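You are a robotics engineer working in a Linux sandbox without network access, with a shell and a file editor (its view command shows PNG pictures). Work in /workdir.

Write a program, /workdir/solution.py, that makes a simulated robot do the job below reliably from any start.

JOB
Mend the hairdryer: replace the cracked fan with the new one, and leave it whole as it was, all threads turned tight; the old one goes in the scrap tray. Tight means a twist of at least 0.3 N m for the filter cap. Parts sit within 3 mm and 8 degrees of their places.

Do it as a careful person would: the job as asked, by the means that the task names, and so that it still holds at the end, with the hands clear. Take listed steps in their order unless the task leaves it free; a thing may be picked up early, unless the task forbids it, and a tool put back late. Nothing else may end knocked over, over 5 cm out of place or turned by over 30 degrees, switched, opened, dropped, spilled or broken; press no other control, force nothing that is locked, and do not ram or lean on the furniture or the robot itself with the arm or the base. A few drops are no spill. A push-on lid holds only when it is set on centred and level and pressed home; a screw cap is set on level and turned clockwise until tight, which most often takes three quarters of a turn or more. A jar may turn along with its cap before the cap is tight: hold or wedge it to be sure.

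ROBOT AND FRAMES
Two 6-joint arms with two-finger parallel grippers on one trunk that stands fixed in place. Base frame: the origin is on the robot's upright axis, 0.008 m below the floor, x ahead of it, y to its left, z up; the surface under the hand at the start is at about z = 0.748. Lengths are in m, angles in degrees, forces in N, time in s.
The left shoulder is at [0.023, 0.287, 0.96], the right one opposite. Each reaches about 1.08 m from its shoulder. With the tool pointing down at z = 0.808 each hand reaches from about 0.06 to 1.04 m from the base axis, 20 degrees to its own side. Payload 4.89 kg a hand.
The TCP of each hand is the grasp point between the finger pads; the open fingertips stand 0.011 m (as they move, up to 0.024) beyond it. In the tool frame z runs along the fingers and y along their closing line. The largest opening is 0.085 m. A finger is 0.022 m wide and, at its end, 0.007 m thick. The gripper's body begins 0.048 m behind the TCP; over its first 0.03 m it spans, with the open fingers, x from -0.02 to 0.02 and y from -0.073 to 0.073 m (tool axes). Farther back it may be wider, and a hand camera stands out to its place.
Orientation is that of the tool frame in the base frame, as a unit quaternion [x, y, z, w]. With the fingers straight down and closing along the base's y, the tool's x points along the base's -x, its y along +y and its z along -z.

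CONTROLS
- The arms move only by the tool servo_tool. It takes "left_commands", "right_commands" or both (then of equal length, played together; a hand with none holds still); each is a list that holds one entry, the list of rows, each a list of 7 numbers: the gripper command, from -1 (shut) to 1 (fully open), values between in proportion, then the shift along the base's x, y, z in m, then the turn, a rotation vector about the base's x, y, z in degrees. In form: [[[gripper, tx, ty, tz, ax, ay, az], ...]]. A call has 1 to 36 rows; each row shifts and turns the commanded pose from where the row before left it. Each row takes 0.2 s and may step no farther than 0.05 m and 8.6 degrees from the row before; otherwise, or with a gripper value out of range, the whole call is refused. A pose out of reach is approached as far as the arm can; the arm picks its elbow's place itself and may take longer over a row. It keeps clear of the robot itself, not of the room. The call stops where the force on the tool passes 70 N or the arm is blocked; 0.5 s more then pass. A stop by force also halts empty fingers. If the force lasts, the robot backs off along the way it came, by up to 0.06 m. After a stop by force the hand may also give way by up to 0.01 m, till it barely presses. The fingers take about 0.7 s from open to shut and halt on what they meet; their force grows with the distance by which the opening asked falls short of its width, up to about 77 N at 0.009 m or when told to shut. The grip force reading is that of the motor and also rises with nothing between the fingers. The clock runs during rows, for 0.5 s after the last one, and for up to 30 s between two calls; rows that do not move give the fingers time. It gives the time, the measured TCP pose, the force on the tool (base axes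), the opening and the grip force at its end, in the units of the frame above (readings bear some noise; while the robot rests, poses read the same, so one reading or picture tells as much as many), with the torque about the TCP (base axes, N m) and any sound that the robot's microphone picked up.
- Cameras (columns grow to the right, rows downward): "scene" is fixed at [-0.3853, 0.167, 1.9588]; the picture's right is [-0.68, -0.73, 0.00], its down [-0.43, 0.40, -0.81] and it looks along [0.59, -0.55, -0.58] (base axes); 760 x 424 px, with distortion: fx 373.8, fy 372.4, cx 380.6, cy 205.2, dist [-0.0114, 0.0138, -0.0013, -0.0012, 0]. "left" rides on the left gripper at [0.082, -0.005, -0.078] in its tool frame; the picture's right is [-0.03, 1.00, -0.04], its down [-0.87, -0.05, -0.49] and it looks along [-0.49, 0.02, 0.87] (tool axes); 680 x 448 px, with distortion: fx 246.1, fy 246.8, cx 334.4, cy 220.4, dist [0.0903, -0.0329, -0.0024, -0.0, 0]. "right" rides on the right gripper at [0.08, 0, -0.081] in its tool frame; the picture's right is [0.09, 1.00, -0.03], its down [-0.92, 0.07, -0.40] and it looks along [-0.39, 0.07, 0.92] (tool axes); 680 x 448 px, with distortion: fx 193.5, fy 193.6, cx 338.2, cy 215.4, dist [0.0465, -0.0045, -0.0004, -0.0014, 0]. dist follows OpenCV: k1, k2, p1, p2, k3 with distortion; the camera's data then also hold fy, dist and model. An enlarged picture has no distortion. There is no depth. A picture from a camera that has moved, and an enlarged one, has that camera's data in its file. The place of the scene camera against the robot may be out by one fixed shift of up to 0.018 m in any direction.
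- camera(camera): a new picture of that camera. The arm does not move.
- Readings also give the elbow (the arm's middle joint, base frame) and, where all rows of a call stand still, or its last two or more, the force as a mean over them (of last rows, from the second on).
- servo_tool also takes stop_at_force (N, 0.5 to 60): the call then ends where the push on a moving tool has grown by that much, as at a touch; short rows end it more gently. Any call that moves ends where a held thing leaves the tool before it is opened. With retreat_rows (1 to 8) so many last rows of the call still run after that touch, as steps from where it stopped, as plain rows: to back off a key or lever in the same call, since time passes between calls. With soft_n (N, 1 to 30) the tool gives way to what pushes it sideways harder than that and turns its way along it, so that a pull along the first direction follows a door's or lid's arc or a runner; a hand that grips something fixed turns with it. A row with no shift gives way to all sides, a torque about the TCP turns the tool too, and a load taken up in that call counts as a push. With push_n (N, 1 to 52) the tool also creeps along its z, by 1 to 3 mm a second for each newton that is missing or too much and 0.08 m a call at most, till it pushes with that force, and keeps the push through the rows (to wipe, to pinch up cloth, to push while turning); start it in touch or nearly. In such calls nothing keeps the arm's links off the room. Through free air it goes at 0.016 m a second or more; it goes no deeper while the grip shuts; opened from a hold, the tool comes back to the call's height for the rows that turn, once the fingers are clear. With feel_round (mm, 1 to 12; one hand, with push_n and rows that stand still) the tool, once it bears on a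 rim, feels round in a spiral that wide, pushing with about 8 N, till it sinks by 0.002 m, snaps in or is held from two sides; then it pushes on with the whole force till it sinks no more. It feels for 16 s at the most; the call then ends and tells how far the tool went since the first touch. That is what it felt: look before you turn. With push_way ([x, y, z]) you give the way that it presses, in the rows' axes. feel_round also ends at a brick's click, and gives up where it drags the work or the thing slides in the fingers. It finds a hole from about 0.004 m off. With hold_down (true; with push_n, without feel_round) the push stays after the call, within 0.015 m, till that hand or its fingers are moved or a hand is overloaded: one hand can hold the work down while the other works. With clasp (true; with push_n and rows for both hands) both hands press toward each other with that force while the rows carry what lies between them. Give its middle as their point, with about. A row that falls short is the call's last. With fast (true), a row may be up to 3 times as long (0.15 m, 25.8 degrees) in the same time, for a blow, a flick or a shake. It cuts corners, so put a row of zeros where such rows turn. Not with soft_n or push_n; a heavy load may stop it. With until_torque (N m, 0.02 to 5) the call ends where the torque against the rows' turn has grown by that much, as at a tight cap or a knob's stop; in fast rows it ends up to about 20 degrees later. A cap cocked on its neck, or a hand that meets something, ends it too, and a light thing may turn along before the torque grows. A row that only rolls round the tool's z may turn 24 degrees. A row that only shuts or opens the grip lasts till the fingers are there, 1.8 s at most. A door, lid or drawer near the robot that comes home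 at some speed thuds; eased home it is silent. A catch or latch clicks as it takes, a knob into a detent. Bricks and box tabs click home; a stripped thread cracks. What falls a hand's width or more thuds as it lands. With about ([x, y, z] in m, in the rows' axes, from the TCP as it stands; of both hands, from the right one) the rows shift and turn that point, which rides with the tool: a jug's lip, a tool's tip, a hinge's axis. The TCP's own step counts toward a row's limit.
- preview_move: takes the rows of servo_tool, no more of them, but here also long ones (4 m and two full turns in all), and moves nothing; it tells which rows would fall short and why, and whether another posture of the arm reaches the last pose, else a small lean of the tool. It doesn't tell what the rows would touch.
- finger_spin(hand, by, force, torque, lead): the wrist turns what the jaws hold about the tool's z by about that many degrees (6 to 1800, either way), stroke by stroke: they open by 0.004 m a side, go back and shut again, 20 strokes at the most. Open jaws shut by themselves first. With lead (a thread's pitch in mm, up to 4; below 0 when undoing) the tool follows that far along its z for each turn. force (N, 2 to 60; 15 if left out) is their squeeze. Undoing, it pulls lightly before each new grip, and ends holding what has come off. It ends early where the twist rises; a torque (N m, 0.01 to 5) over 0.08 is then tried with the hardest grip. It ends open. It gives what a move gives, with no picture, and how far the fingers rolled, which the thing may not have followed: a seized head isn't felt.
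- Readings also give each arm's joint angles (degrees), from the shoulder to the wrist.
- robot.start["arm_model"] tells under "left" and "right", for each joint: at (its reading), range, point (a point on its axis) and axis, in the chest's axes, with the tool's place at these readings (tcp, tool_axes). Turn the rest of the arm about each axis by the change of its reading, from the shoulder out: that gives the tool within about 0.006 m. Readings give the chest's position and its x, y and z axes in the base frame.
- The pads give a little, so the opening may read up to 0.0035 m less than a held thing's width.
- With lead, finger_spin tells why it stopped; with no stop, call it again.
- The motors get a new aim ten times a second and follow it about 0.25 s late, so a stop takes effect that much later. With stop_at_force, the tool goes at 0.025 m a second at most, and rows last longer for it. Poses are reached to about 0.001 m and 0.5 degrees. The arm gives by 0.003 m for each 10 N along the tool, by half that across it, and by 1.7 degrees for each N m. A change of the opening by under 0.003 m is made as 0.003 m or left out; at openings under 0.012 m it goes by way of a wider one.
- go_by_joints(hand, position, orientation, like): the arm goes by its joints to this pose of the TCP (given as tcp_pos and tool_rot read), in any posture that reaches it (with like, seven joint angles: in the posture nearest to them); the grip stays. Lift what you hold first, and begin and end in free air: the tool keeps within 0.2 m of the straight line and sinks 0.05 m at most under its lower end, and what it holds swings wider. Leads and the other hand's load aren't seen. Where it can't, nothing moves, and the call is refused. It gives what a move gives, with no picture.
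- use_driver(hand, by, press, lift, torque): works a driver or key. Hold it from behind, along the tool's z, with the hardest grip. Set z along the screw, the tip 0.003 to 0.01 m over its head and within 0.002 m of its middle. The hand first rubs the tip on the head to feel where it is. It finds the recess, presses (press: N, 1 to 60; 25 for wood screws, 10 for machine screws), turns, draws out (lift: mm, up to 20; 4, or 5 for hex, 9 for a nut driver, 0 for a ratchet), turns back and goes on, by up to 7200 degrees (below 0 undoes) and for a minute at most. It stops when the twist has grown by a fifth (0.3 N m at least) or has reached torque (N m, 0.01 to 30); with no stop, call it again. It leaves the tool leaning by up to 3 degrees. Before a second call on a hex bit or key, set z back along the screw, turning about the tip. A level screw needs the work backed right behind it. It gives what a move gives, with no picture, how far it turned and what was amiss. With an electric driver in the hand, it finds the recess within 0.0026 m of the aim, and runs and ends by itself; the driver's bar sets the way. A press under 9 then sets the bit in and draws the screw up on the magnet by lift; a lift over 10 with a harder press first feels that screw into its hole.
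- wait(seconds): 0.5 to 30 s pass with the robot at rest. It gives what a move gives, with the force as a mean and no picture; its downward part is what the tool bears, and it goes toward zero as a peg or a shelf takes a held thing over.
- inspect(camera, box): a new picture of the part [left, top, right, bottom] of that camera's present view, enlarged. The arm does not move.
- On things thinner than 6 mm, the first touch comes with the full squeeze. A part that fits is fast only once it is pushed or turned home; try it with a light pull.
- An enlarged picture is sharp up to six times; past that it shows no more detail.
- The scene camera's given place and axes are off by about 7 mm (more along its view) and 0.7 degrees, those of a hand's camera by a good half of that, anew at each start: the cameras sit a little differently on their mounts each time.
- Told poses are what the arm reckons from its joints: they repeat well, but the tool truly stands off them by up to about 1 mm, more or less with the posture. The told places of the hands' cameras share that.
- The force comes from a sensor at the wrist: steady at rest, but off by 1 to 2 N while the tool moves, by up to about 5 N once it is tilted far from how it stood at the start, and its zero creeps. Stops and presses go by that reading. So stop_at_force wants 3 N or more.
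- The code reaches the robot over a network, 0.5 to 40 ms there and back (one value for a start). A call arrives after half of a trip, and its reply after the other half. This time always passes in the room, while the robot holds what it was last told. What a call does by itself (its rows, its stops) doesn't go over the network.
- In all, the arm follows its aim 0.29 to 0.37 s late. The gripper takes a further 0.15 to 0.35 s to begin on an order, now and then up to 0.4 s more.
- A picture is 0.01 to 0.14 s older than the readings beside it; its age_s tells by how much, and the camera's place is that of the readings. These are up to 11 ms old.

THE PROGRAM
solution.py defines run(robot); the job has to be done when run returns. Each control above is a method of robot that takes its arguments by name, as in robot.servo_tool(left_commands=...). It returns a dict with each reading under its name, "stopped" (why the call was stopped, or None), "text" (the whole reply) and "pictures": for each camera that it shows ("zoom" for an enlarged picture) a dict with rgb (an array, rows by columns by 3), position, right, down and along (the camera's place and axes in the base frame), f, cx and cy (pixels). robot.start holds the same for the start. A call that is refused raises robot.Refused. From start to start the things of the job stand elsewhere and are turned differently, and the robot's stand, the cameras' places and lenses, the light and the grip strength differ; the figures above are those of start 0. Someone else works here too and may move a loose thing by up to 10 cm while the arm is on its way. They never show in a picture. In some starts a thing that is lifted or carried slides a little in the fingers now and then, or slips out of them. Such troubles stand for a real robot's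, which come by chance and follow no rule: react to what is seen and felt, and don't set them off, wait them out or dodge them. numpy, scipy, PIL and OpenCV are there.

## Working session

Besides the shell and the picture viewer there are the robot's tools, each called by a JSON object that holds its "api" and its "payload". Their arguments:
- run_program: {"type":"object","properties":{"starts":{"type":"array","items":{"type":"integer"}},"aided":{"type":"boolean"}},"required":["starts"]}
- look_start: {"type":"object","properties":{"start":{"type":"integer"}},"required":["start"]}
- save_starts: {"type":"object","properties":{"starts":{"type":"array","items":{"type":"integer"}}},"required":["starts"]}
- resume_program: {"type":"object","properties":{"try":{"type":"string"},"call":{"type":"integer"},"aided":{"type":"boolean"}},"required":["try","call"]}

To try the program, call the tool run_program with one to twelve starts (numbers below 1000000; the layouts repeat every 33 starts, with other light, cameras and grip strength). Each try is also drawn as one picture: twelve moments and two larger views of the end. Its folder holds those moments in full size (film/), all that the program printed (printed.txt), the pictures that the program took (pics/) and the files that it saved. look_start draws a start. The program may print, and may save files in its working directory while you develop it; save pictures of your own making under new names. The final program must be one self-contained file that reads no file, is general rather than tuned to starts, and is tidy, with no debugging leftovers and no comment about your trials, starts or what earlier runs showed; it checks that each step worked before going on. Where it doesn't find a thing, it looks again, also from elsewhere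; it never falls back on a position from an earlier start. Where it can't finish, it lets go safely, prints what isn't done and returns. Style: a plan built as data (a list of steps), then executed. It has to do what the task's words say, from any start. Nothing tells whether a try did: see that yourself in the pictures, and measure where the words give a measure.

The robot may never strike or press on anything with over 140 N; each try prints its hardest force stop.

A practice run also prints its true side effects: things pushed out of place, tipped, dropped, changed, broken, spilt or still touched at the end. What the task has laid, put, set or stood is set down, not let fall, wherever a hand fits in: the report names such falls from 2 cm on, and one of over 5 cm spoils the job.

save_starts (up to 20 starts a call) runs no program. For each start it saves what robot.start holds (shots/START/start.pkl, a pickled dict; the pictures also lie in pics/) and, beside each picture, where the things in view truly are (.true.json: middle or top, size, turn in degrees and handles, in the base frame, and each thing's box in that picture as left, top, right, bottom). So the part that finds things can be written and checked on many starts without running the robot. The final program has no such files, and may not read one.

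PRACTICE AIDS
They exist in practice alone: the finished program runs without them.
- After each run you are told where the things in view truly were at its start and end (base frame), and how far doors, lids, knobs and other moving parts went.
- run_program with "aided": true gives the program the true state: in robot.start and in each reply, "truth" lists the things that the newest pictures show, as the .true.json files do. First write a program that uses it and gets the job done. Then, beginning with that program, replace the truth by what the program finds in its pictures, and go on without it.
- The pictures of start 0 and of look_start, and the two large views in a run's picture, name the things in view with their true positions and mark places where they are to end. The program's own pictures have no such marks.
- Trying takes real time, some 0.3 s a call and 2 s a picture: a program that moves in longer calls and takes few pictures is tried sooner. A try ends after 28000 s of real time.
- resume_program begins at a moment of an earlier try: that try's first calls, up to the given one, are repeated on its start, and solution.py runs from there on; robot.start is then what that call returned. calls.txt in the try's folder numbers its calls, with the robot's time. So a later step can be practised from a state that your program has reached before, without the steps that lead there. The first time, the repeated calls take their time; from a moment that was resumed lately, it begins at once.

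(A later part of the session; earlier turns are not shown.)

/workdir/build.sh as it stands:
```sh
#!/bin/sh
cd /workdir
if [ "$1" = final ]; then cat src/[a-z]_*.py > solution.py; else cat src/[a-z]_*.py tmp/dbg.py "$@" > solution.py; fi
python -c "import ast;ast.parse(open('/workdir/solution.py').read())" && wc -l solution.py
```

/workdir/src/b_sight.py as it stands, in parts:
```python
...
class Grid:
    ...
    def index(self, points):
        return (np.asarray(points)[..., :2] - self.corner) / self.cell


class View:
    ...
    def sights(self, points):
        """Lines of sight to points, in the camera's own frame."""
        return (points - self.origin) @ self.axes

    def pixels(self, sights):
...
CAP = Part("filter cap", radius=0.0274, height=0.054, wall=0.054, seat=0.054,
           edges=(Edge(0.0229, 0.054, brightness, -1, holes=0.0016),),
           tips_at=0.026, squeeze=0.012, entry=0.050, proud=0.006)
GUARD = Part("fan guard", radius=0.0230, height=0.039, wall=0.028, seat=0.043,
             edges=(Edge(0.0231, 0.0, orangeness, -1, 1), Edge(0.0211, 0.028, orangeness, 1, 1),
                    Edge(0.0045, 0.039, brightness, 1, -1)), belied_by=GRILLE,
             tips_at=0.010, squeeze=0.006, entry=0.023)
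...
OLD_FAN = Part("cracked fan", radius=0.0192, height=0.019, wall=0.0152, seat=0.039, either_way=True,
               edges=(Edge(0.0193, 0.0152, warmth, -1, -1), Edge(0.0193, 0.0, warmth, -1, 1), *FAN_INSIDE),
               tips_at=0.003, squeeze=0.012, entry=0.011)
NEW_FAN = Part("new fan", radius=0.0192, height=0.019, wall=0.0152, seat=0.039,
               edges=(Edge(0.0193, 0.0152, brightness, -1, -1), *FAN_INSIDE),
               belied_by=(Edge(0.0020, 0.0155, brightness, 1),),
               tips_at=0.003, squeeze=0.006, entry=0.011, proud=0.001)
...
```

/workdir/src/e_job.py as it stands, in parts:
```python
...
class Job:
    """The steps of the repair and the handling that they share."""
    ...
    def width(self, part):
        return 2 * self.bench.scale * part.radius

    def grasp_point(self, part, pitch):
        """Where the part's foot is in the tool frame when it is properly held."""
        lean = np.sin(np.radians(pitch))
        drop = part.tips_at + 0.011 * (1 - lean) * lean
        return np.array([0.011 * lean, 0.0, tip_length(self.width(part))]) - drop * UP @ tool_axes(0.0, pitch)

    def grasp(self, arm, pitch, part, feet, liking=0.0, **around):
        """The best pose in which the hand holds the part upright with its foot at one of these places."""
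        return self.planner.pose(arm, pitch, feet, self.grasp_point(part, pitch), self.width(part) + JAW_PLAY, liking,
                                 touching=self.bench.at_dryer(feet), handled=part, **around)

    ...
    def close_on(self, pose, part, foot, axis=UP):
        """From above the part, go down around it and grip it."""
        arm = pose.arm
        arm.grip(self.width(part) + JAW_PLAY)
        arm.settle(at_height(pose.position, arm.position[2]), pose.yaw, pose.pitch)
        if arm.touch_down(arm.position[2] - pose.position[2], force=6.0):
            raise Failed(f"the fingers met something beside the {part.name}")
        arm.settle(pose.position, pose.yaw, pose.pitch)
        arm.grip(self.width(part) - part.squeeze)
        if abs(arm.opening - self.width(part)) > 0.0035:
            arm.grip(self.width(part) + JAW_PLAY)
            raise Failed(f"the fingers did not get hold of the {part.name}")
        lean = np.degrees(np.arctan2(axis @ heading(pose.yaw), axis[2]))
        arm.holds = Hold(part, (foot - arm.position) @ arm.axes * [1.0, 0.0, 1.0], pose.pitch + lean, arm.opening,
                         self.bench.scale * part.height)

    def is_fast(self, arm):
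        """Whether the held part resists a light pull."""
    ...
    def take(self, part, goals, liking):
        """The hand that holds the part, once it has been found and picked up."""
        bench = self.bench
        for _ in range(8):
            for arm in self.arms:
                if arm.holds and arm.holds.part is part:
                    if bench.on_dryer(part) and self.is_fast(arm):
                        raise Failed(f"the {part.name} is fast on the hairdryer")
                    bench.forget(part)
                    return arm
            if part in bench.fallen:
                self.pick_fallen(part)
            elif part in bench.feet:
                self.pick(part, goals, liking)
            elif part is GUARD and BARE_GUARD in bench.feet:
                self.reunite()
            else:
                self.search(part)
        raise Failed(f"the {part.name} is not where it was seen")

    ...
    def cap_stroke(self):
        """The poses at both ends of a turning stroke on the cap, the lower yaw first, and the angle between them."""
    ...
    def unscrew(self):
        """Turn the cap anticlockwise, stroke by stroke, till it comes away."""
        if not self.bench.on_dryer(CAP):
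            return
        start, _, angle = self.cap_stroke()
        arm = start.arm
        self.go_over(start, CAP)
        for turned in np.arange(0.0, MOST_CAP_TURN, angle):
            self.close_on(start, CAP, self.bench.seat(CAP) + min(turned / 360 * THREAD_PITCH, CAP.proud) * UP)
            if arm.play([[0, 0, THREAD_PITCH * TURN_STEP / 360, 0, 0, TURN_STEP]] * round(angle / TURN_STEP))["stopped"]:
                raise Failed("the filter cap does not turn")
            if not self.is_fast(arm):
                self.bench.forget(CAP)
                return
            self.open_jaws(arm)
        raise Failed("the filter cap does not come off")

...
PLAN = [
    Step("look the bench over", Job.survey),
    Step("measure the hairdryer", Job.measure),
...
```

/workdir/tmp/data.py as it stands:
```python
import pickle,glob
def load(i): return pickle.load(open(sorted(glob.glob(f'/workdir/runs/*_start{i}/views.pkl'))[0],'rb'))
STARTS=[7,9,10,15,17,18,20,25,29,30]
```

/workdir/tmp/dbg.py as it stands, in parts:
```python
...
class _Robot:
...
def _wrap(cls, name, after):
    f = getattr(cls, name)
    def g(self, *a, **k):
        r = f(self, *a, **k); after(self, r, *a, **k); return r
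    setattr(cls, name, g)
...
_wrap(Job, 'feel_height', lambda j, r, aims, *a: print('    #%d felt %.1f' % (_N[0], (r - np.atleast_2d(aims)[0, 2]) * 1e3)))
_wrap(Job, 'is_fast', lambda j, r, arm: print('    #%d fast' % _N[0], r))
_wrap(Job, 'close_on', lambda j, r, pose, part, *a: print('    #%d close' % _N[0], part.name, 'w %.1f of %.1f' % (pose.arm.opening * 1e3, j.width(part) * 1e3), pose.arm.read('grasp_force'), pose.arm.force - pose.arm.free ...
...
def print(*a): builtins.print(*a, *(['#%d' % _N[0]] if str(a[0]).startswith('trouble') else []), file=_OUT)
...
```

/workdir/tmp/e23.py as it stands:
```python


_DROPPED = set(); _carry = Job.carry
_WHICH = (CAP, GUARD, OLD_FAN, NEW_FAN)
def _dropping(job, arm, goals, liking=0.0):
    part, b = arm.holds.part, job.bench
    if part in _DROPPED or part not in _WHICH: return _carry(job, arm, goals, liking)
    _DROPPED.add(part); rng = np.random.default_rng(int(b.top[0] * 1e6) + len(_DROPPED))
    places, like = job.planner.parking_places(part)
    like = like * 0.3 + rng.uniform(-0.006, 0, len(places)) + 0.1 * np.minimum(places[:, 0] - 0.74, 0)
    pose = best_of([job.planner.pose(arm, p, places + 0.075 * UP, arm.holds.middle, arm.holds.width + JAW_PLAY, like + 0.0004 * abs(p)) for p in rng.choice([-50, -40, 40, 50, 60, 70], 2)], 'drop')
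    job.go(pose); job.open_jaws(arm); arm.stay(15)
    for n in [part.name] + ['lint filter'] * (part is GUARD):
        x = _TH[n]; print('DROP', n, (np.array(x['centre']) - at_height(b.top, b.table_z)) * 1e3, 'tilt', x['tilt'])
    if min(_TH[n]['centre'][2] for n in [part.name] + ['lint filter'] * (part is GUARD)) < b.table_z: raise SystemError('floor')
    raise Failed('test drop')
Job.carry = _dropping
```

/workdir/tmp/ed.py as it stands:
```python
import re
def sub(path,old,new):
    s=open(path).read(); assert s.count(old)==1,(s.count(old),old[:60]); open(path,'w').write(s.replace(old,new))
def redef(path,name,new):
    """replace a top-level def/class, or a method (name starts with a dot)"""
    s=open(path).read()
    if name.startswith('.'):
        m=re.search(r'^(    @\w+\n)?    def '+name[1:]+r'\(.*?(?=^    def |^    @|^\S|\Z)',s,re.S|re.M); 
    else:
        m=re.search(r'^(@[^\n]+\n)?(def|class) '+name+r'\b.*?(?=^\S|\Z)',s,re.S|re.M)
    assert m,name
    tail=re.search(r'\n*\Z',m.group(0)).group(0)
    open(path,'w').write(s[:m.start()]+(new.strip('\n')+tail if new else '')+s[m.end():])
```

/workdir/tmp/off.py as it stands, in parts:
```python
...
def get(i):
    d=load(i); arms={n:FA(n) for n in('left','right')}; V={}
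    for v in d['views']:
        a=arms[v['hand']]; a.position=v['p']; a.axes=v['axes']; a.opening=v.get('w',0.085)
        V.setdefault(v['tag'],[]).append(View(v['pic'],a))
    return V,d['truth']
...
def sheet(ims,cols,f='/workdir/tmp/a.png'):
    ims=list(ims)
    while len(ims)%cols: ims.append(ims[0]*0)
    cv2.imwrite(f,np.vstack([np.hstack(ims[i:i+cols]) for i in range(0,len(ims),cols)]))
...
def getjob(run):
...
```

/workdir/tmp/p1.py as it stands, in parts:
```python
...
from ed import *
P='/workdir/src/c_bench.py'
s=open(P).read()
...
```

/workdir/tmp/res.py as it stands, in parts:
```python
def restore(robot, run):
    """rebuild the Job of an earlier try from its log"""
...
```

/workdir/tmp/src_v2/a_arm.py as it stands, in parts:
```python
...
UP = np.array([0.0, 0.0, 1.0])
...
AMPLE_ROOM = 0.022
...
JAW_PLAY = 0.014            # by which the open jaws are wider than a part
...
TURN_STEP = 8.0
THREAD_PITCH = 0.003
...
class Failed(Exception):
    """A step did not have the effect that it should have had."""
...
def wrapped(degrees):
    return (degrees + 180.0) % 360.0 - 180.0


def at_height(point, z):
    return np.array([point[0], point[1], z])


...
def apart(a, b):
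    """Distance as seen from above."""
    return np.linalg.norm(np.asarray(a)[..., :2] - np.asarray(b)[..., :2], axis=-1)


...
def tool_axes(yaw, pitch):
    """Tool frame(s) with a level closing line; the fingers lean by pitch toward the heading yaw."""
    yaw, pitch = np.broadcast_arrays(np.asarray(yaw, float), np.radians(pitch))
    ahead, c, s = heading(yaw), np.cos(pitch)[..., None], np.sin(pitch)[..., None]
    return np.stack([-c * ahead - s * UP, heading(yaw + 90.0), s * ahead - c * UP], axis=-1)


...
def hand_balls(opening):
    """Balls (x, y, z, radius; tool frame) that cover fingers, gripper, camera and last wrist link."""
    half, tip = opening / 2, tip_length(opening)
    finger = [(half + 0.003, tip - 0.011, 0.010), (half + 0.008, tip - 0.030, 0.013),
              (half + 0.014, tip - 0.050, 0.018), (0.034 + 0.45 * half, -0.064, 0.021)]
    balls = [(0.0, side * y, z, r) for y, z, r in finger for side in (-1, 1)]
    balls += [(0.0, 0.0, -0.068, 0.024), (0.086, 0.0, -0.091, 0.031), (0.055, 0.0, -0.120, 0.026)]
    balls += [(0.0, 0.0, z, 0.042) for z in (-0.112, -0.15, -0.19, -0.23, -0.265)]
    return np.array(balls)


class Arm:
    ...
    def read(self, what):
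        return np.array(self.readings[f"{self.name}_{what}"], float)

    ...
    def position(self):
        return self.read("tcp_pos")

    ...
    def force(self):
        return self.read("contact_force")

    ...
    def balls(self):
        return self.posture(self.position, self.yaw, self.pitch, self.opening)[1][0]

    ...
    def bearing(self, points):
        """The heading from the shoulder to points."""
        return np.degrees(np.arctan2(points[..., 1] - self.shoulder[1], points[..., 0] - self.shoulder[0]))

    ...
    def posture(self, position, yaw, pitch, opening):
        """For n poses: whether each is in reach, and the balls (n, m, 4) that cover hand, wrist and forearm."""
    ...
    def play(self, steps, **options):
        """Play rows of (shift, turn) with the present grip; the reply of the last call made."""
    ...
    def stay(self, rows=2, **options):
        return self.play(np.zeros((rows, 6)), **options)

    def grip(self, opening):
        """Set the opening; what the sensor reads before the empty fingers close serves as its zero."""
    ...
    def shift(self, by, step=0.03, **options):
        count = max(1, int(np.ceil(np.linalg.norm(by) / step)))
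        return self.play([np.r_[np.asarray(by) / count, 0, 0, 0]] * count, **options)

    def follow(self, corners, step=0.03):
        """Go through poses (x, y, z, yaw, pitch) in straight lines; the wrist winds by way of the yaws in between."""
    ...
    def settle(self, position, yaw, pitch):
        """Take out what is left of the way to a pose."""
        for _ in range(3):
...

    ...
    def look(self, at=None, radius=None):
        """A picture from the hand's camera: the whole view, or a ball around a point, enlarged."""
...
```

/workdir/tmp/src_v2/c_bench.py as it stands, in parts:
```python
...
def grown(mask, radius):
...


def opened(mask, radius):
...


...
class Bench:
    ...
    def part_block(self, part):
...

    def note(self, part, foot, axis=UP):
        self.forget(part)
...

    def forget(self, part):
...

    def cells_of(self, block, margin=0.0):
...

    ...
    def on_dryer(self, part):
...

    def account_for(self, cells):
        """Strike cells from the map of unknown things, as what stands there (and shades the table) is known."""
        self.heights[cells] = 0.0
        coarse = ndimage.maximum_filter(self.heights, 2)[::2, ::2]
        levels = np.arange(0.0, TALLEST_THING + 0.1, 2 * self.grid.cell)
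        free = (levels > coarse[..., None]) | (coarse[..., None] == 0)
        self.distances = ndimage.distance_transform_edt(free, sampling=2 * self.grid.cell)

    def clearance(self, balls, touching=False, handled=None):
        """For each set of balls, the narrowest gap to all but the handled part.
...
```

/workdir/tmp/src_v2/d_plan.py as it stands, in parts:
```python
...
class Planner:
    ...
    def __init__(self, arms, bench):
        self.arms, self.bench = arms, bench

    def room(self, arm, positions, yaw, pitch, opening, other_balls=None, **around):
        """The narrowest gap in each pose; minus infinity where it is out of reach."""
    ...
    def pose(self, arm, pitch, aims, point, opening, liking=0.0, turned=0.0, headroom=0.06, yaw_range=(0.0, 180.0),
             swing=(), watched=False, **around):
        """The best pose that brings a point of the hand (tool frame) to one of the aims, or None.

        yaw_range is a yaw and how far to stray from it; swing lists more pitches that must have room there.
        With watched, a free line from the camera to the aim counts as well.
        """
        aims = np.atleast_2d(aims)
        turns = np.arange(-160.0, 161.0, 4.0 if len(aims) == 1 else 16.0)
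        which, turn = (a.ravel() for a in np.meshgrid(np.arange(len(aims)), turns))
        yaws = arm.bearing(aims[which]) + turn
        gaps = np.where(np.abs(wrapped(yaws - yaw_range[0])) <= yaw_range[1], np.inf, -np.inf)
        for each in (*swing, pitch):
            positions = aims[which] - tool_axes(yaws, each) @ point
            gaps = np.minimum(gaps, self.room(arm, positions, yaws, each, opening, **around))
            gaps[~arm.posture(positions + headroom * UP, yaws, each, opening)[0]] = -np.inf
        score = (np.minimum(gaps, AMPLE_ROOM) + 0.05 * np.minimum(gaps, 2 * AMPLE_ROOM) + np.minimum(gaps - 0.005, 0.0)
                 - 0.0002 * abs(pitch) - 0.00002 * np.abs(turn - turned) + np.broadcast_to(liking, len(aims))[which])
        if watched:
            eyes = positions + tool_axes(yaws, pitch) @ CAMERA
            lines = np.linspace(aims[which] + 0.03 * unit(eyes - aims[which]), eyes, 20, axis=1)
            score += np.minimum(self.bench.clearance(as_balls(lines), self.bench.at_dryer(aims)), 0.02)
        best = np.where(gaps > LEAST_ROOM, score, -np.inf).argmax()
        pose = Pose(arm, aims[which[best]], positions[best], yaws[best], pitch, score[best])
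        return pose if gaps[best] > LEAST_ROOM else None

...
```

```bash
cd /workdir && cat > tmp/e24.py <<'E'
@experiment
def run(robot):
    job = Job(_Robot(robot)); arm, o = job.arms
    arm.follow([np.r_[0.50, 0.12, 1.16, 0, 0], np.r_[0.50, 0.12, 0.93, 0, 0]])
    o.follow([np.r_[0.50, -0.25, 1.15, 90, 0], np.r_[0.50, -0.10, 1.13, 90, 62]])
    builtins.print(o.position, o.yaw, o.pitch)
    for yaw in (0, 90, 45):
        arm.settle(np.array([0.50, 0.12, 0.93]), yaw, 0)
        v = o.look(arm.position + 0.11*UP, 0.15)
        im = v.rgb[..., ::-1].astype(np.uint8).copy(); im = (255*(im/255.)**0.5).astype(np.uint8)
        for x in arm.balls[:16]:
            s = v.sights(x[:3]); u, w = v.pixels(s); cv2.circle(im, (int(u), int(w)), int(x[3]/s[2]*v.picture['f']), (0, 255, 0), 1)
        cv2.imwrite('g%d.png' % yaw, im[::-1, ::-1])
E
./build.sh tmp/res.py tmp/e24.py
```

```text
1828 solution.py
```

{"api": "run_program", "payload": {"starts": [63], "aided": true}}

```text
start 63: the program ran to its end; ended at 20 s after 14 calls; force stops 0; side effects: none; picture: runs/037_start63/film.png
truly, at the start (base frame, m): new fan middle [0.854, 0.177, 0.743], turned 30.0 degrees; filter cap middle [0.805, 0.105, 0.888], turned -87.0 degrees; scrap tray inside top [0.801, 0.298, 0.737], turned -89.0 degrees
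truly, at the end (base frame, m): new fan middle [0.854, 0.177, 0.743], turned 30.0 degrees; filter cap middle [0.805, 0.105, 0.888], turned -87.0 degrees; scrap tray inside top [0.801, 0.298, 0.737], turned -89.0 degrees; cordless hairdryer middle [0.864, 0.109, 0.815], turned -87.0 degrees; scrap tray middle [0.801, 0.298, 0.747], turned -89.0 degrees; blue hair spike middle [0.747, -0.157, 0.779], turned -113.0 degrees; green hair spike middle [0.801, -0.122, 0.774], turned -75.0 degrees; neck duster middle [0.875, -0.092, 0.804], turned -84.0 degrees
[ 0.5 -0.1  1.1] 89.84718092716159 61.94153428937525
```

```bash
cd /workdir && python - <<'E'
import cv2,glob,numpy as np
ims=[cv2.imread(f'/workdir/runs/037_start63/g{y}.png') for y in (0,45,90)]
ims=[cv2.resize(i,(int(i.shape[1]*560/i.shape[0]),560)) for i in ims]
cv2.imwrite('/workdir/tmp/a.png',np.hstack(ims))
E
```

```text
(no output)
```

View /workdir/tmp/a.png

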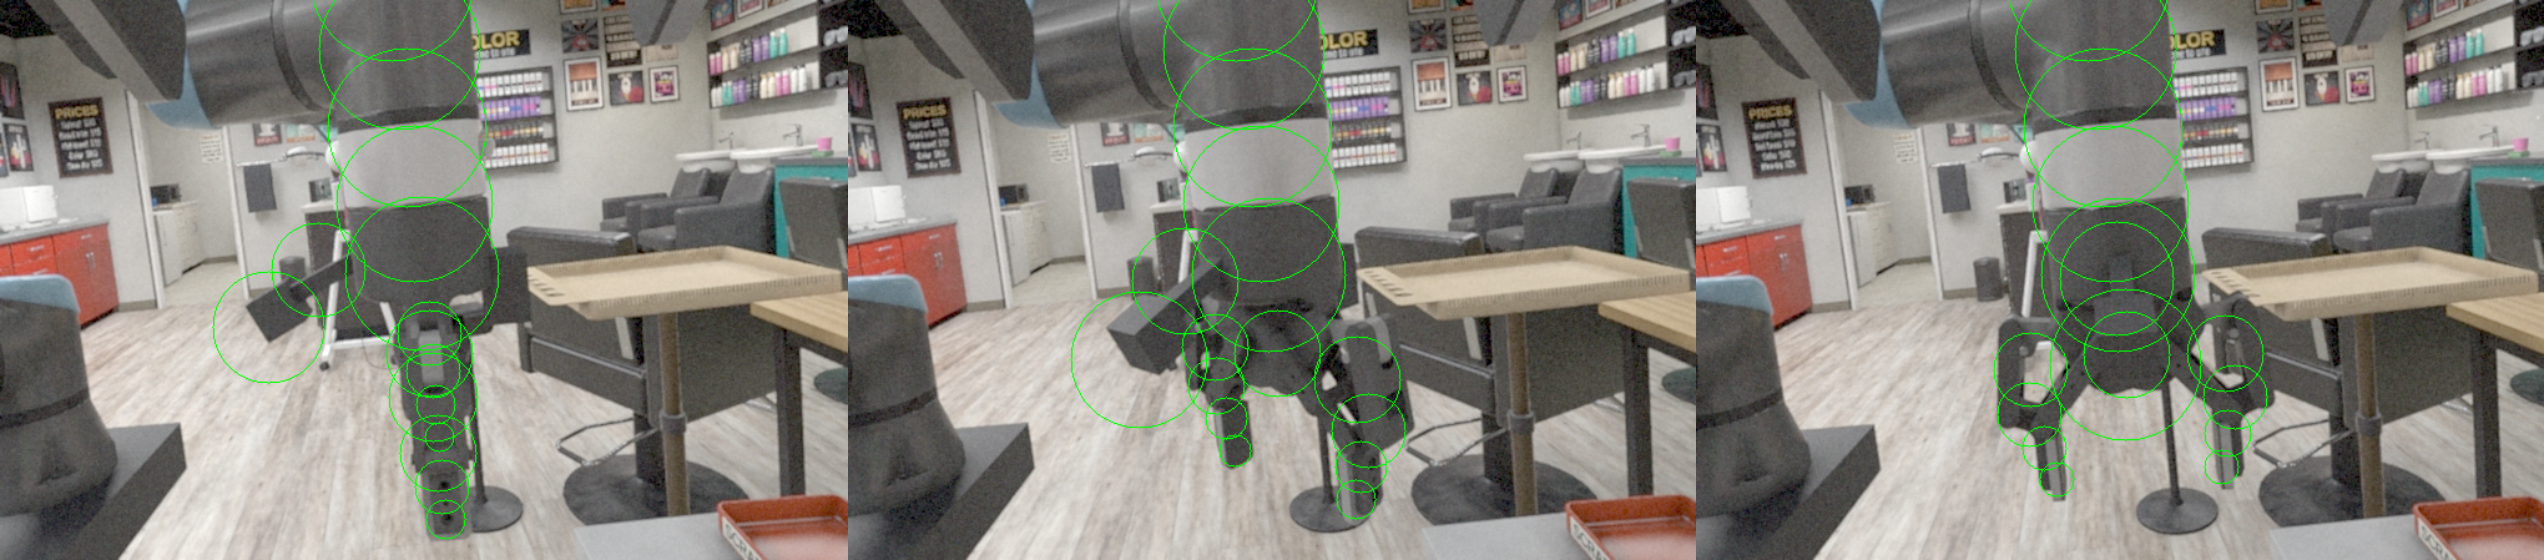

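```bash
cd /workdir && cat > tmp/e24.py <<'E'
@experiment
def run(robot):
    job = Job(_Robot(robot)); arm, o = job.arms
    top = np.array([0.8054, 0.1049, 0.916])
    arm.grip(0.0)
    arm.follow([np.r_[top + [-0.10, 0, 0.1], 0, 0]])
    for yaw, dz in ((0, -.078), (0, -.084), (0, -.09), (0, -.105), (0, -.125), (22, -.105), (45, -.105), (68, -.105), (90, -.105), (-45, -.105), (-90, -.105)):
        arm.settle(top + [-0.10, 0, dz], yaw, 0)
        r = arm.shift(np.array([0.045, 0, 0]), step=0.001, stop_at_force=4)
        builtins.print(yaw, dz, 'r %.1f' % ((top - arm.position)[0]*1e3 - 28.1), bool(r['stopped']))
        arm.settle(top + [-0.10, 0, dz], yaw, 0)
    arm.shift(0.2*UP)
E
./build.sh tmp/res.py tmp/e24.py
```

```text
1827 solution.py
```

{"api": "run_program", "payload": {"starts": [63], "aided": true}}

```text
start 63: the program ran to its end; ended at 138 s after 80 calls; force stops 0; side effects: none; picture: runs/038_start63/film.png
truly, at the start (base frame, m): new fan middle [0.854, 0.177, 0.743], turned 30.0 degrees; filter cap middle [0.805, 0.105, 0.888], turned -87.0 degrees; scrap tray inside top [0.801, 0.298, 0.737], turned -89.0 degrees
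truly, at the end (base frame, m): new fan middle [0.854, 0.177, 0.743], turned 30.0 degrees; filter cap middle [0.806, 0.105, 0.888], turned -87.0 degrees; scrap tray inside top [0.801, 0.298, 0.737], turned -89.0 degrees; cordless hairdryer middle [0.865, 0.108, 0.815], turned -87.0 degrees; neck duster middle [0.875, -0.092, 0.804], turned -84.0 degrees; scrap tray middle [0.801, 0.298, 0.747], turned -89.0 degrees; green hair spike middle [0.801, -0.122, 0.774], turned -75.0 degrees; blue hair spike middle [0.747, -0.157, 0.779], turned -113.0 degrees; orange hair spike middle [0.866, -0.192, 0.768], turned -115.0 degrees; dryer leaflet middle [1.096, 0.146, 0.869], turned -82.0 degrees
0 -0.078 r 27.3 False
0 -0.084 r 49.2 True
0 -0.09 r 51.0 True
0 -0.105 r 51.2 True
0 -0.125 r 51.6 True
22 -0.105 r 52.8 True
45 -0.105 r 33.8 True
68 -0.105 r 56.5 True
90 -0.105 r 60.1 True
-45 -0.105 r 35.0 True
-90 -0.105 r 60.5 True
```

```bash
cd /workdir && python - <<'E'
import sys; sys.path.insert(0,'tmp')
from ed import *
sub('src/a_arm.py','''              (half + 0.014, tip - 0.050, 0.018), (0.034 + 0.45 * half, -0.064, 0.021)]
''','''              (half + 0.014, tip - 0.050, 0.018), (0.034 + 0.45 * half, -0.064, 0.021), (0.043, -0.088, 0.021)]
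''')
sub('src/a_arm.py','''    balls += [(0.0, 0.0, z, 0.042) for z''','''    balls += [(-0.035, 0.0, z, 0.025) for z in (-0.1, -0.13)]
    balls += [(0.0, 0.0, z, 0.042) for z''')
sub('src/d_plan.py','''        self.arms, self.bench = arms, bench
''','''        self.arms, self.bench = arms, bench
        self.balked = []        # poses that seemed to have room and had none
''')
sub('src/d_plan.py','''        if watched:
''','''        for other in self.balked:
            unlike = np.hypot(wrapped(yaws - other.yaw) / 35.0, (pitch - other.pitch) / 9.0)
            score -= AMPLE_ROOM * ((unlike < 1.0) & (apart(aims[which], other.aim) < 0.02))
        if watched:
''')
sub('src/e_job.py','''            raise Failed(f"the fingers met something beside the {part.name}")''','''            self.planner.balked.append(pose)
            raise Failed(f"the hand met something beside the {part.name}")''')
E
cat > tmp/e24.py <<'E'
@experiment
def run(robot):
    job = restore(robot, '034_start37'); arm = job.arms[1]; b = job.bench
    arm.asked_opening = job.width(CAP) - CAP.squeeze
    def show(t):
        T = {x['name']: x for x in robot.camera(camera='right')['truth']}
        builtins.print(t, '%.1f' % (arm.position[2]*1e3), arm.force, arm.read('torque')*10, [T[k]['foot_top_z'] for k in ('filter cap', 'cordless hairdryer') if k in T])
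    arm.stay(3); show('closed')
    arm.play([[0, 0, THREAD_PITCH * TURN_STEP / 360, 0, 0, TURN_STEP]] * 15); show('turned')
    for i in range(5):
        arm.shift(0.0035 * UP, step=0.001); arm.stay(3); show(i)
    arm.shift(-0.0175 * UP, step=0.001); arm.stay(3); show('back')
E
./build.sh tmp/res.py tmp/e24.py
```

```text
1833 solution.py
```

{"api": "resume_program", "payload": {"try": "034_start37", "call": 213, "aided": true}}

```text
start 37: the program ran to its end; ended at 309 s after 24 calls; force stops 0; side effects: dryer cap is still touched; picture: runs/039_start37/film.png
truly, at the start (base frame, m): new fan middle [0.754, -0.247, 0.756], turned -53.0 degrees; filter cap middle [0.781, -0.133, 0.898], turned -93.0 degrees; scrap tray inside top [0.817, 0.017, 0.751], turned -86.0 degrees
truly, at the end (base frame, m): new fan middle [0.754, -0.247, 0.756], turned -53.0 degrees; filter cap middle [0.781, -0.132, 0.903], turned 148.0 degrees; scrap tray inside top [0.817, 0.017, 0.751], turned -86.0 degrees; cordless hairdryer middle [0.838, -0.136, 0.827], turned -93.0 degrees; scrap tray middle [0.817, 0.017, 0.76], turned -86.0 degrees; green hair spike middle [0.7, -0.383, 0.786], turned -130.0 degrees; dryer leaflet middle [1.071, -0.187, 0.873], turned -89.0 degrees; orange hair spike middle [0.89, -0.397, 0.781], turned -57.0 degrees; yellow hair spike middle [0.814, -0.423, 0.793], turned -102.0 degrees; dry shampoo can middle [0.931, -0.483, 0.842], turned 49.0 degrees; blue hair spike middle [0.674, -0.489, 0.791], turned -69.0 degrees
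closed 919.6 [-0.2 -1.1 -1.1] [ 1.7 -0.2  0.1] [[0.874, 0.929], [0.758, 0.896]]
turned 920.8 [-0.6 -0.4 -1.3] [ 0.1 -1.1  0.1] [[0.876, 0.93], [0.758, 0.896]]
0 924.1 [-0.2  1.1 -0.7] [-1.5 -0.2  0. ] [[0.879, 0.934], [0.757, 0.896]]
1 928.6 [-0.1  0.8 -0.8] [-1.2 -0.1 -0.1] [[0.883, 0.938], [0.757, 0.896]]
2 931.3 [ 0.1  0.8 -0.7] [-1.1  0.5  0. ] [[0.886, 0.941], [0.757, 0.896]]
3 935.2 [-0.4  0.  -0.4] [ 0.  -0.4 -0.1] [[0.89, 0.945], [0.757, 0.896]]
4 938.5 [-0.5  0.1 -0.8] [-0.1 -0.7 -0.1] [[0.893, 0.948], [0.757, 0.896]]
back 920.4 [-0.2  0.  -2.7] [0.1 0.5 0. ] [[0.875, 0.93], [0.757, 0.896]]
```

```bash
cd /workdir && python - <<'E'
import sys; sys.path.insert(0,'tmp')
from ed import *
f='src/e_job.py'
redef(f,'.is_fast','''
    def comes_away(self, arm):
        """Pull lightly at the held part; whether it comes away from the dryer."""
        start = arm.position
        for _ in range(2):
            arm.shift(0.0035 * UP, step=0.001)
            arm.stay(3)
            if arm.force[2] - arm.free_force[2] < -2.0:
                arm.shift((start - arm.position) * UP, step=0.001)
                return False
        self.bench.forget(arm.holds.part)
        return True
''')
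sub(f,'''if bench.on_dryer(part) and self.is_fast(arm):''','''if bench.on_dryer(part) and not self.comes_away(arm):''')
sub(f,'''            if not self.is_fast(arm):
                self.bench.forget(CAP)
                return
''','''            if self.comes_away(arm):
                return
''')
sub(f,'''        if not self.is_fast(arm):
            raise Failed("the new fan is still loose")''','''        if self.comes_away(arm):
            raise Failed("the new fan is still loose")''')
sub('tmp/dbg.py','''_wrap(Job, 'is_fast', lambda j, r, arm: print('    #%d fast' % _N[0], r))''','''_wrap(Job, 'comes_away', lambda j, r, arm: print('    #%d comes away' % _N[0], r, np.array(_FZ[-5:]) - arm.free_force[2]))
_FZ = []
_wrap(Arm, 'play', lambda a, r, *x, **k: _FZ.append(a.force[2]))''')
E
grep -n is_fast src/* tmp/dbg.py tmp/e23.py
cat > tmp/t26.py <<'E'
from off import *
from multiprocessing import Pool
def one(run):
    try: job,V,th=getjob(run)
    except Exception as e: return run,repr(e)
    b=job.bench
    x=[v.th['new fan'] for v in V if 'new fan' in v.th][0]
    foot=at_height(x['centre'],b.table_z); b.note(NEW_FAN,foot); b.account_for(b.cells_of(b.part_block(NEW_FAN),0.02))
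    lo,hi,ang=job.cap_stroke()
    for p in (CAP,GUARD,OLD_FAN): b.forget(p)
    out=[]
    for pitch in (0,10,20,30):
        ps=[p for p in (job.grasp(a,pitch,NEW_FAN,foot) for a in job.arms) if p]
        p=max(ps,key=lambda p:p.score,default=None)
        out.append('%s %4.0f %5.1f'%(p.arm.name[0],p.yaw,p.score*1e3) if p else '     -      ')
    return run,'%5.0f %5.0f'%tuple((foot-b.top)[:2]*1e3),' | '.join(out),ang
runs={}
for d in sorted(glob.glob('/workdir/runs/0[23]*_start*/log.pkl')):
    r=d.split('/')[-2]
    if int(r[:3]) in range(20,35) and 'bench' in open(d[:-3]+'txt').read() and 'look the bench' in open(d[:-3]+'txt').read(): runs[int(r.split('start')[1])%33]=r
with Pool(4) as P:
    for r in P.map(one,[runs[k] for k in sorted(runs)]): print(*r)
E
cd tmp && timeout 550 python t26.py
```

```text
Traceback (most recent call last):
  File "/workdir/tmp/t26.py", line 20, in <module>
    if int(r[:3]) in range(20,35) and 'bench' in open(d[:-3]+'txt').read() and 'look the bench' in open(d[:-3]+'txt').read(): runs[int(r.split('start')[1])%33]=r
                                                 ~~~~^^^^^^^^^^^^^^
FileNotFoundError: [Errno 2] No such file or directory: '/workdir/runs/020_start0/log.txt'
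```

```bash
cd /workdir/tmp && sed -i "s/in range(20,35) and 'bench' in open(d\[:-3\]+'txt').read()/in range(20,35) and glob.glob(d[:-3]+'txt')/" t26.py && nproc && timeout 550 python t26.py
```

```text
2
034_start33  -127  -182 l  -53  23.5 | l  -53  21.5 | l  -53  19.5 | l  -53  17.5 120.0
033_start34   -99   -73 l  -20  23.1 | l  -20  21.1 | l  -20  19.1 | l  -20  17.2 120.0
033_start35   -67  -161 l  -93  15.0 | l  -81  14.8 | l  -81  13.4 | l  -81  11.6 120.0
033_start3   -87  -133 r    2  23.0 | r    2  21.1 | r    2  19.1 | r    2  17.2 120.0
034_start37   -28  -114 r   94   2.5 | r   98   2.0 | r   90   0.7 | r   90  -1.2 120.0
033_start38   -50   -84 r   26  12.6 | r   26  11.5 | r   26  10.4 | r   26   9.5 120.0
033_start39   -86  -162 l  -24  23.3 | l  -24  21.3 | l  -28  19.4 | l  -28  17.4 120.0
034_start40   -46   -74 l  -70   4.2 | l   26   1.2 | r   23   0.1 | r   23  -0.2 120.0
033_start41   -72   101 r   22   8.1 | r   30   8.8 | r   34   7.0 | l  -82   5.7 120.0
033_start42   -56   111 l    3  22.6 | l    3  20.7 | l    3  18.7 | l    3  16.8 120.0
027_start10   132  -116      -       | r  -34 -15.1 | l  -22  11.4 | l  -26 -13.9 120.0
026_start11 EOFError('Ran out of input')
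027_start12  -119   -48 r   29  23.1 | r   29  21.1 | r   29  19.2 | r   29  17.2 120.0
027_start13    73  -135 r  -13   7.8 | r  -33  14.0 | l  -28  12.1 | l  -28   9.4 120.0
027_start14   -57  -128 l    5  21.2 | l  -19  20.8 | l  -15  18.9 | l  -11  16.9 120.0
033_start48    57   -92 r  117  13.2 | r   61  16.7 | r   53  10.9 | r   41   6.7 120.0
033_start49  -134   -15 l  -36  23.7 | l  -36  21.7 | l  -36  19.7 | l  -40  17.6 120.0
034_start50    13   -88 r   36  -7.1 | r  128   7.6 | r  128   6.5 | r  136  -4.6 120.0
033_start51   -56  -174 r   -6  22.6 | r  -10  20.6 | r  -10  18.7 | r  -10  16.7 120.0
027_start19   -92  -108 l  -28  23.0 | l  -36  21.2 | l  -40  19.5 | l  -40  17.6 120.0
033_start53    23  -165      -       | r -109   3.6 | r -153  -2.7 | r -137  -7.0 120.0
027_start21   -44  -219 r  -44  14.1 | l  -42  18.8 | l  -42  19.2 | l  -42  17.3 120.0
034_start22  -105  -218 r   -3   8.5 | l  -11  12.1 | l  -23  15.2 | l  -27  13.4 120.0
027_start23   -98     0 l  -44  21.0 | l  -20  21.4 | l  -20  19.4 | l  -24  17.3 120.0
034_start57    97  -139 r  -20   3.6 | r  -32  10.8 | r  -32   9.9 | r  -28   5.8 120.0
027_start25   144  -120      -       |      -       |      -       |      -       120.0
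034_start59    93   -83 r   43  -0.0 | r   47   2.7 | l   17 -11.8 | l    9 -13.2 120.0
034_start60  -100   -19 l  -35  23.0 | r   21  21.5 | r    1  19.7 | r   21  17.6 80.0
027_start28   137  -124      -       | r   -6  -1.2 | r    2   5.9 | r   -6   2.2 120.0
034_start62   -27    88 l  -58  -3.4 | l  -82   5.2 | l  -90   4.1 | l  -94   0.7 120.0
034_start63    49    72 l  -61 -12.9 |      -       | l -133 -19.9 |      -       120.0
034_start64    -6  -102 l  -42  20.0 | l  -50   8.5 | r   -3   5.1 | l  -10   2.1 120.0
034_start65     0  -116 l  -33  23.4 | l  -41  18.8 | r  -12   9.0 | r  -16   5.2 120.0
```

```bash
cd /workdir/tmp && cat > t27.py <<'E'
from off import *
ims=[]
for run in sys.argv[1:]:
    job,V,th=getjob(run); b=job.bench
    x=[v.th['new fan'] for v in V if 'new fan' in v.th][0]
    foot=at_height(x['centre'],b.table_z); b.note(NEW_FAN,foot); b.account_for(b.cells_of(b.part_block(NEW_FAN),0.02))
    for p in (CAP,GUARD,OLD_FAN): b.forget(p)
    print(run,(foot-b.top)*1e3,b.heading,[(k,np.round((np.array(t['centre'])-b.top)*1e3)[:2],t.get('size')) for k,t in th.items() if 'centre' in t and apart(t['centre'],foot)<0.25 and 'fan' not in k and 'filter' not in k])
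    for a in job.arms:
      for pitch in (0,5,10,15,20,25,30,35,40):
        yaws=a.bearing(foot)+np.arange(-160,161,4.); pos=foot-tool_axes(yaws,pitch)@job.grasp_point(NEW_FAN,pitch)
        ok,balls=a.posture(pos,yaws,pitch,job.width(NEW_FAN)+JAW_PLAY); ok&=a.posture(pos+.06*UP,yaws,pitch,0.05)[0]
        g=np.array([b.clearance(balls[:,i:i+1],handled=NEW_FAN) for i in range(balls.shape[1])]).T
        m=np.where(ok,g.min(1),-1); k=m.argmax()
        if ok.any() and m[k]>-0.015: print('  ',a.name,pitch,'reach n',ok.sum(),'best yaw %.0f gap %.1f'%(yaws[k],m[k]*1e3),[(int(i),round(g[k,i]*1e3)) for i in g[k].argsort()[:3]])
    im=cv2.applyColorMap((b.heights/0.26*255).astype(np.uint8),cv2.COLORMAP_JET); 
    for p in (foot,b.top): i=b.grid.index(p).astype(int); cv2.circle(im,(int(i[1]),int(i[0])),7,(255,255,255),1)
    ims.append(im[::-1,::-1])
sheet(ims,len(ims))
E
python t27.py 027_start25 034_start63 033_start53
```

```text
027_start25 [ 144.4  -119.92 -187.7 ] 2.0 [('cordless hairdryer', array([61.,  4.]), [0.065, 0.187, 0.145]), ('dryer leaflet', array([311.,  25.]), [0.422, 0.194, 0.267]), ('silver shampoo bottle', array([ -51., -147.]), [0.056, 0.056, 0.19]), ('green hair spike', array([  25., -218.]), [0.022, 0.022, 0.076]), ('orange hair spike', array([  79., -230.]), [0.022, 0.022, 0.065]), ('blue hair spike', array([  17., -330.]), [0.022, 0.022, 0.086]), ('yellow hair spike', array([ 124., -329.]), [0.022, 0.022, 0.09]), ('dry shampoo can', array([ 187., -353.]), [0.048, 0.047, 0.19])]
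   left 25 reach n 8 best yaw -35 gap -1.5 [(22, -1), (21, 1), (11, 4)]
   left 30 reach n 17 best yaw -31 gap -12.5 [(22, -12), (21, -10), (11, 2)]
034_start63 [  48.63   72.46 -182.8 ] 2.0 [('scrap tray', array([ -4., 193.]), [0.104, 0.112, 0.028]), ('cordless hairdryer', array([59.,  4.]), [0.064, 0.182, 0.142]), ('dryer leaflet', array([291.,  41.]), [0.429, 0.197, 0.271])]
   left 0 reach n 79 best yaw -61 gap -3.4 [(5, -3), (6, -2), (13, -2)]
   left 5 reach n 79 best yaw -97 gap -8.9 [(8, -9), (5, -7), (15, -7)]
   left 10 reach n 79 best yaw -141 gap -5.6 [(4, -6), (7, -5), (11, -4)]
   left 15 reach n 79 best yaw -137 gap -4.9 [(4, -5), (11, -5), (2, -4)]
   left 20 reach n 76 best yaw -133 gap -4.2 [(2, -4), (4, -4), (11, -4)]
   left 25 reach n 67 best yaw -125 gap -7.4 [(2, -7), (4, -6), (19, -2)]
   left 30 reach n 62 best yaw -81 gap -5.2 [(4, -5), (15, -3), (3, -3)]
   left 35 reach n 59 best yaw -77 gap -3.9 [(4, -4), (13, -3), (3, 0)]
   left 40 reach n 56 best yaw -73 gap -2.4 [(13, -2), (4, -2), (10, 2)]
   right 35 reach n 27 best yaw -15 gap -12.9 [(6, -13), (13, -12), (10, -9)]
   right 40 reach n 28 best yaw -15 gap -10.3 [(6, -10), (13, -10), (4, -8)]
033_start53 [  23.05 -164.97 -175.8 ] -4.5 [('hair spray can', array([-131., -169.]), [0.052, 0.051, 0.21]), ('cordless hairdryer', array([56., -3.]), [0.061, 0.175, 0.136]), ('blue hair spike', array([-138., -339.]), [0.024, 0.024, 0.09]), ('green hair spike', array([ -65., -267.]), [0.024, 0.024, 0.081]), ('yellow hair spike', array([ -19., -311.]), [0.024, 0.024, 0.094]), ('orange hair spike', array([  66., -238.]), [0.024, 0.024, 0.069]), ('dry shampoo can', array([ 129., -340.]), [0.048, 0.047, 0.19])]
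   left 40 reach n 7 best yaw -49 gap 10.5 [(11, 11), (16, 29), (2, 31)]
   right 0 reach n 79 best yaw -153 gap -7.0 [(21, -7), (0, 2), (7, 3)]
   right 5 reach n 79 best yaw 159 gap 5.0 [(23, 5), (21, 12), (0, 24)]
   right 10 reach n 79 best yaw -109 gap 7.5 [(0, 7), (22, 8), (21, 12)]
   right 15 reach n 79 best yaw -105 gap 7.9 [(11, 8), (22, 8), (0, 9)]
   right 20 reach n 79 best yaw -153 gap 4.6 [(0, 5), (7, 7), (5, 9)]
   right 25 reach n 78 best yaw -149 gap 4.1 [(0, 4), (19, 7), (5, 12)]
   right 30 reach n 78 best yaw -137 gap 3.4 [(0, 3), (19, 9), (2, 15)]
   right 35 reach n 77 best yaw -133 gap 3.5 [(0, 3), (19, 7), (11, 8)]
   right 40 reach n 71 best yaw -129 gap -1.5 [(19, -1), (11, -1), (0, 3)]
```

View /workdir/tmp/a.png

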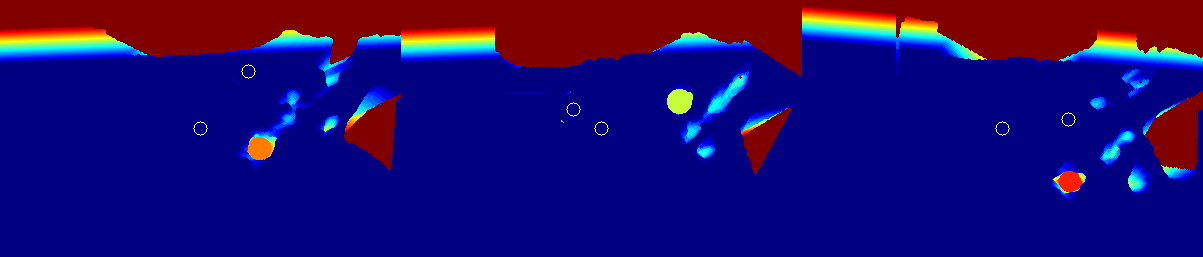

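```bash
cd /workdir && python - <<'E'
import sys; sys.path.insert(0,'tmp')
from ed import *
sub('src/c_bench.py','''        self.heights[cells] = 0.0
''','''        self.heights *= grown(opened((self.heights > 0) & ~cells, 2), 2) & ~cells
''')
E
cd tmp; python t27.py 034_start63 034_start59 034_start37 034_start50 | grep -v "^   .* [34][05] " | cut -c1-120; cd ..; ./build.sh
```

```text
034_start63 [  48.63   72.46 -182.8 ] 2.0 [('scrap tray', array([ -4., 193.]), [0.104, 0.112, 0.028]), ('cordless hairdr
   left 0 reach n 79 best yaw -61 gap -2.0 [(6, -2), (13, -2), (8, 0)]
   left 5 reach n 79 best yaw -105 gap 6.4 [(13, 6), (1, 7), (3, 16)]
   left 10 reach n 79 best yaw -89 gap 15.2 [(1, 15), (13, 16), (0, 16)]
   left 15 reach n 79 best yaw -89 gap 15.7 [(1, 16), (0, 17), (13, 26)]
   left 20 reach n 76 best yaw -89 gap 16.1 [(1, 16), (0, 17), (11, 25)]
   left 25 reach n 67 best yaw -85 gap 15.6 [(0, 16), (11, 17), (1, 19)]
034_start59 [  93.02  -82.59 -184.  ] -2.0 [('cordless hairdryer', array([60., -3.]), [0.064, 0.183, 0.142]), ('dryer le
   left 10 reach n 17 best yaw 1 gap -11.4 [(7, -11), (9, -6), (5, -5)]
   left 15 reach n 29 best yaw 25 gap -0.4 [(1, 0), (11, 1), (7, 9)]
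   left 20 reach n 33 best yaw 17 gap -0.9 [(1, -1), (11, 2), (7, 6)]
   right 0 reach n 80 best yaw 43 gap 2.6 [(1, 3), (6, 5), (8, 7)]
   right 5 reach n 79 best yaw 47 gap 4.5 [(1, 5), (6, 7), (8, 11)]
   right 10 reach n 65 best yaw 51 gap 6.5 [(1, 6), (6, 8), (4, 12)]
   right 15 reach n 57 best yaw 59 gap 6.5 [(6, 6), (21, 8), (4, 10)]
   right 20 reach n 54 best yaw 71 gap 0.8 [(6, 1), (21, 5), (4, 6)]
   right 25 reach n 52 best yaw 75 gap -0.3 [(6, 0), (21, 2), (23, 4)]
034_start37 [ -27.73 -113.75 -178.3 ] -2.5 [('cordless hairdryer', array([57., -3.]), [0.062, 0.177, 0.138]), ('green ha
   left 15 reach n 21 best yaw -56 gap 16.0 [(10, 16), (9, 17), (7, 20)]
   left 20 reach n 27 best yaw -40 gap 12.5 [(9, 12), (7, 13), (5, 14)]
   left 25 reach n 31 best yaw -40 gap 10.3 [(7, 10), (9, 11), (10, 11)]
   right 0 reach n 79 best yaw -50 gap 30.0 [(10, 30), (5, 32), (7, 33)]
   right 5 reach n 79 best yaw 126 gap 35.7 [(10, 36), (1, 36), (0, 36)]
   right 10 reach n 79 best yaw 122 gap 32.5 [(11, 33), (1, 35), (3, 38)]
   right 15 reach n 79 best yaw 122 gap 24.3 [(23, 24), (11, 26), (1, 35)]
   right 20 reach n 78 best yaw 94 gap 20.3 [(11, 20), (1, 22), (3, 27)]
   right 25 reach n 78 best yaw 90 gap 12.0 [(11, 12), (1, 20), (3, 26)]
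034_start50 [  13.06  -88.2  -183.6 ] -5.0 [('hair spray can', array([-124., -168.]), [0.052, 0.051, 0.21]), ('cordless 
   right 0 reach n 79 best yaw -36 gap -0.8 [(22, -1), (11, 5), (1, 6)]
   right 5 reach n 79 best yaw 132 gap 9.1 [(22, 9), (0, 10), (13, 13)]
   right 10 reach n 79 best yaw 128 gap 11.4 [(0, 11), (11, 15), (22, 18)]
   right 15 reach n 79 best yaw 128 gap 11.8 [(0, 12), (11, 14), (2, 20)]
   right 20 reach n 79 best yaw 128 gap 12.2 [(0, 12), (11, 13), (23, 15)]
   right 25 reach n 76 best yaw 136 gap 9.9 [(0, 10), (23, 13), (2, 19)]
1796 solution.py
```

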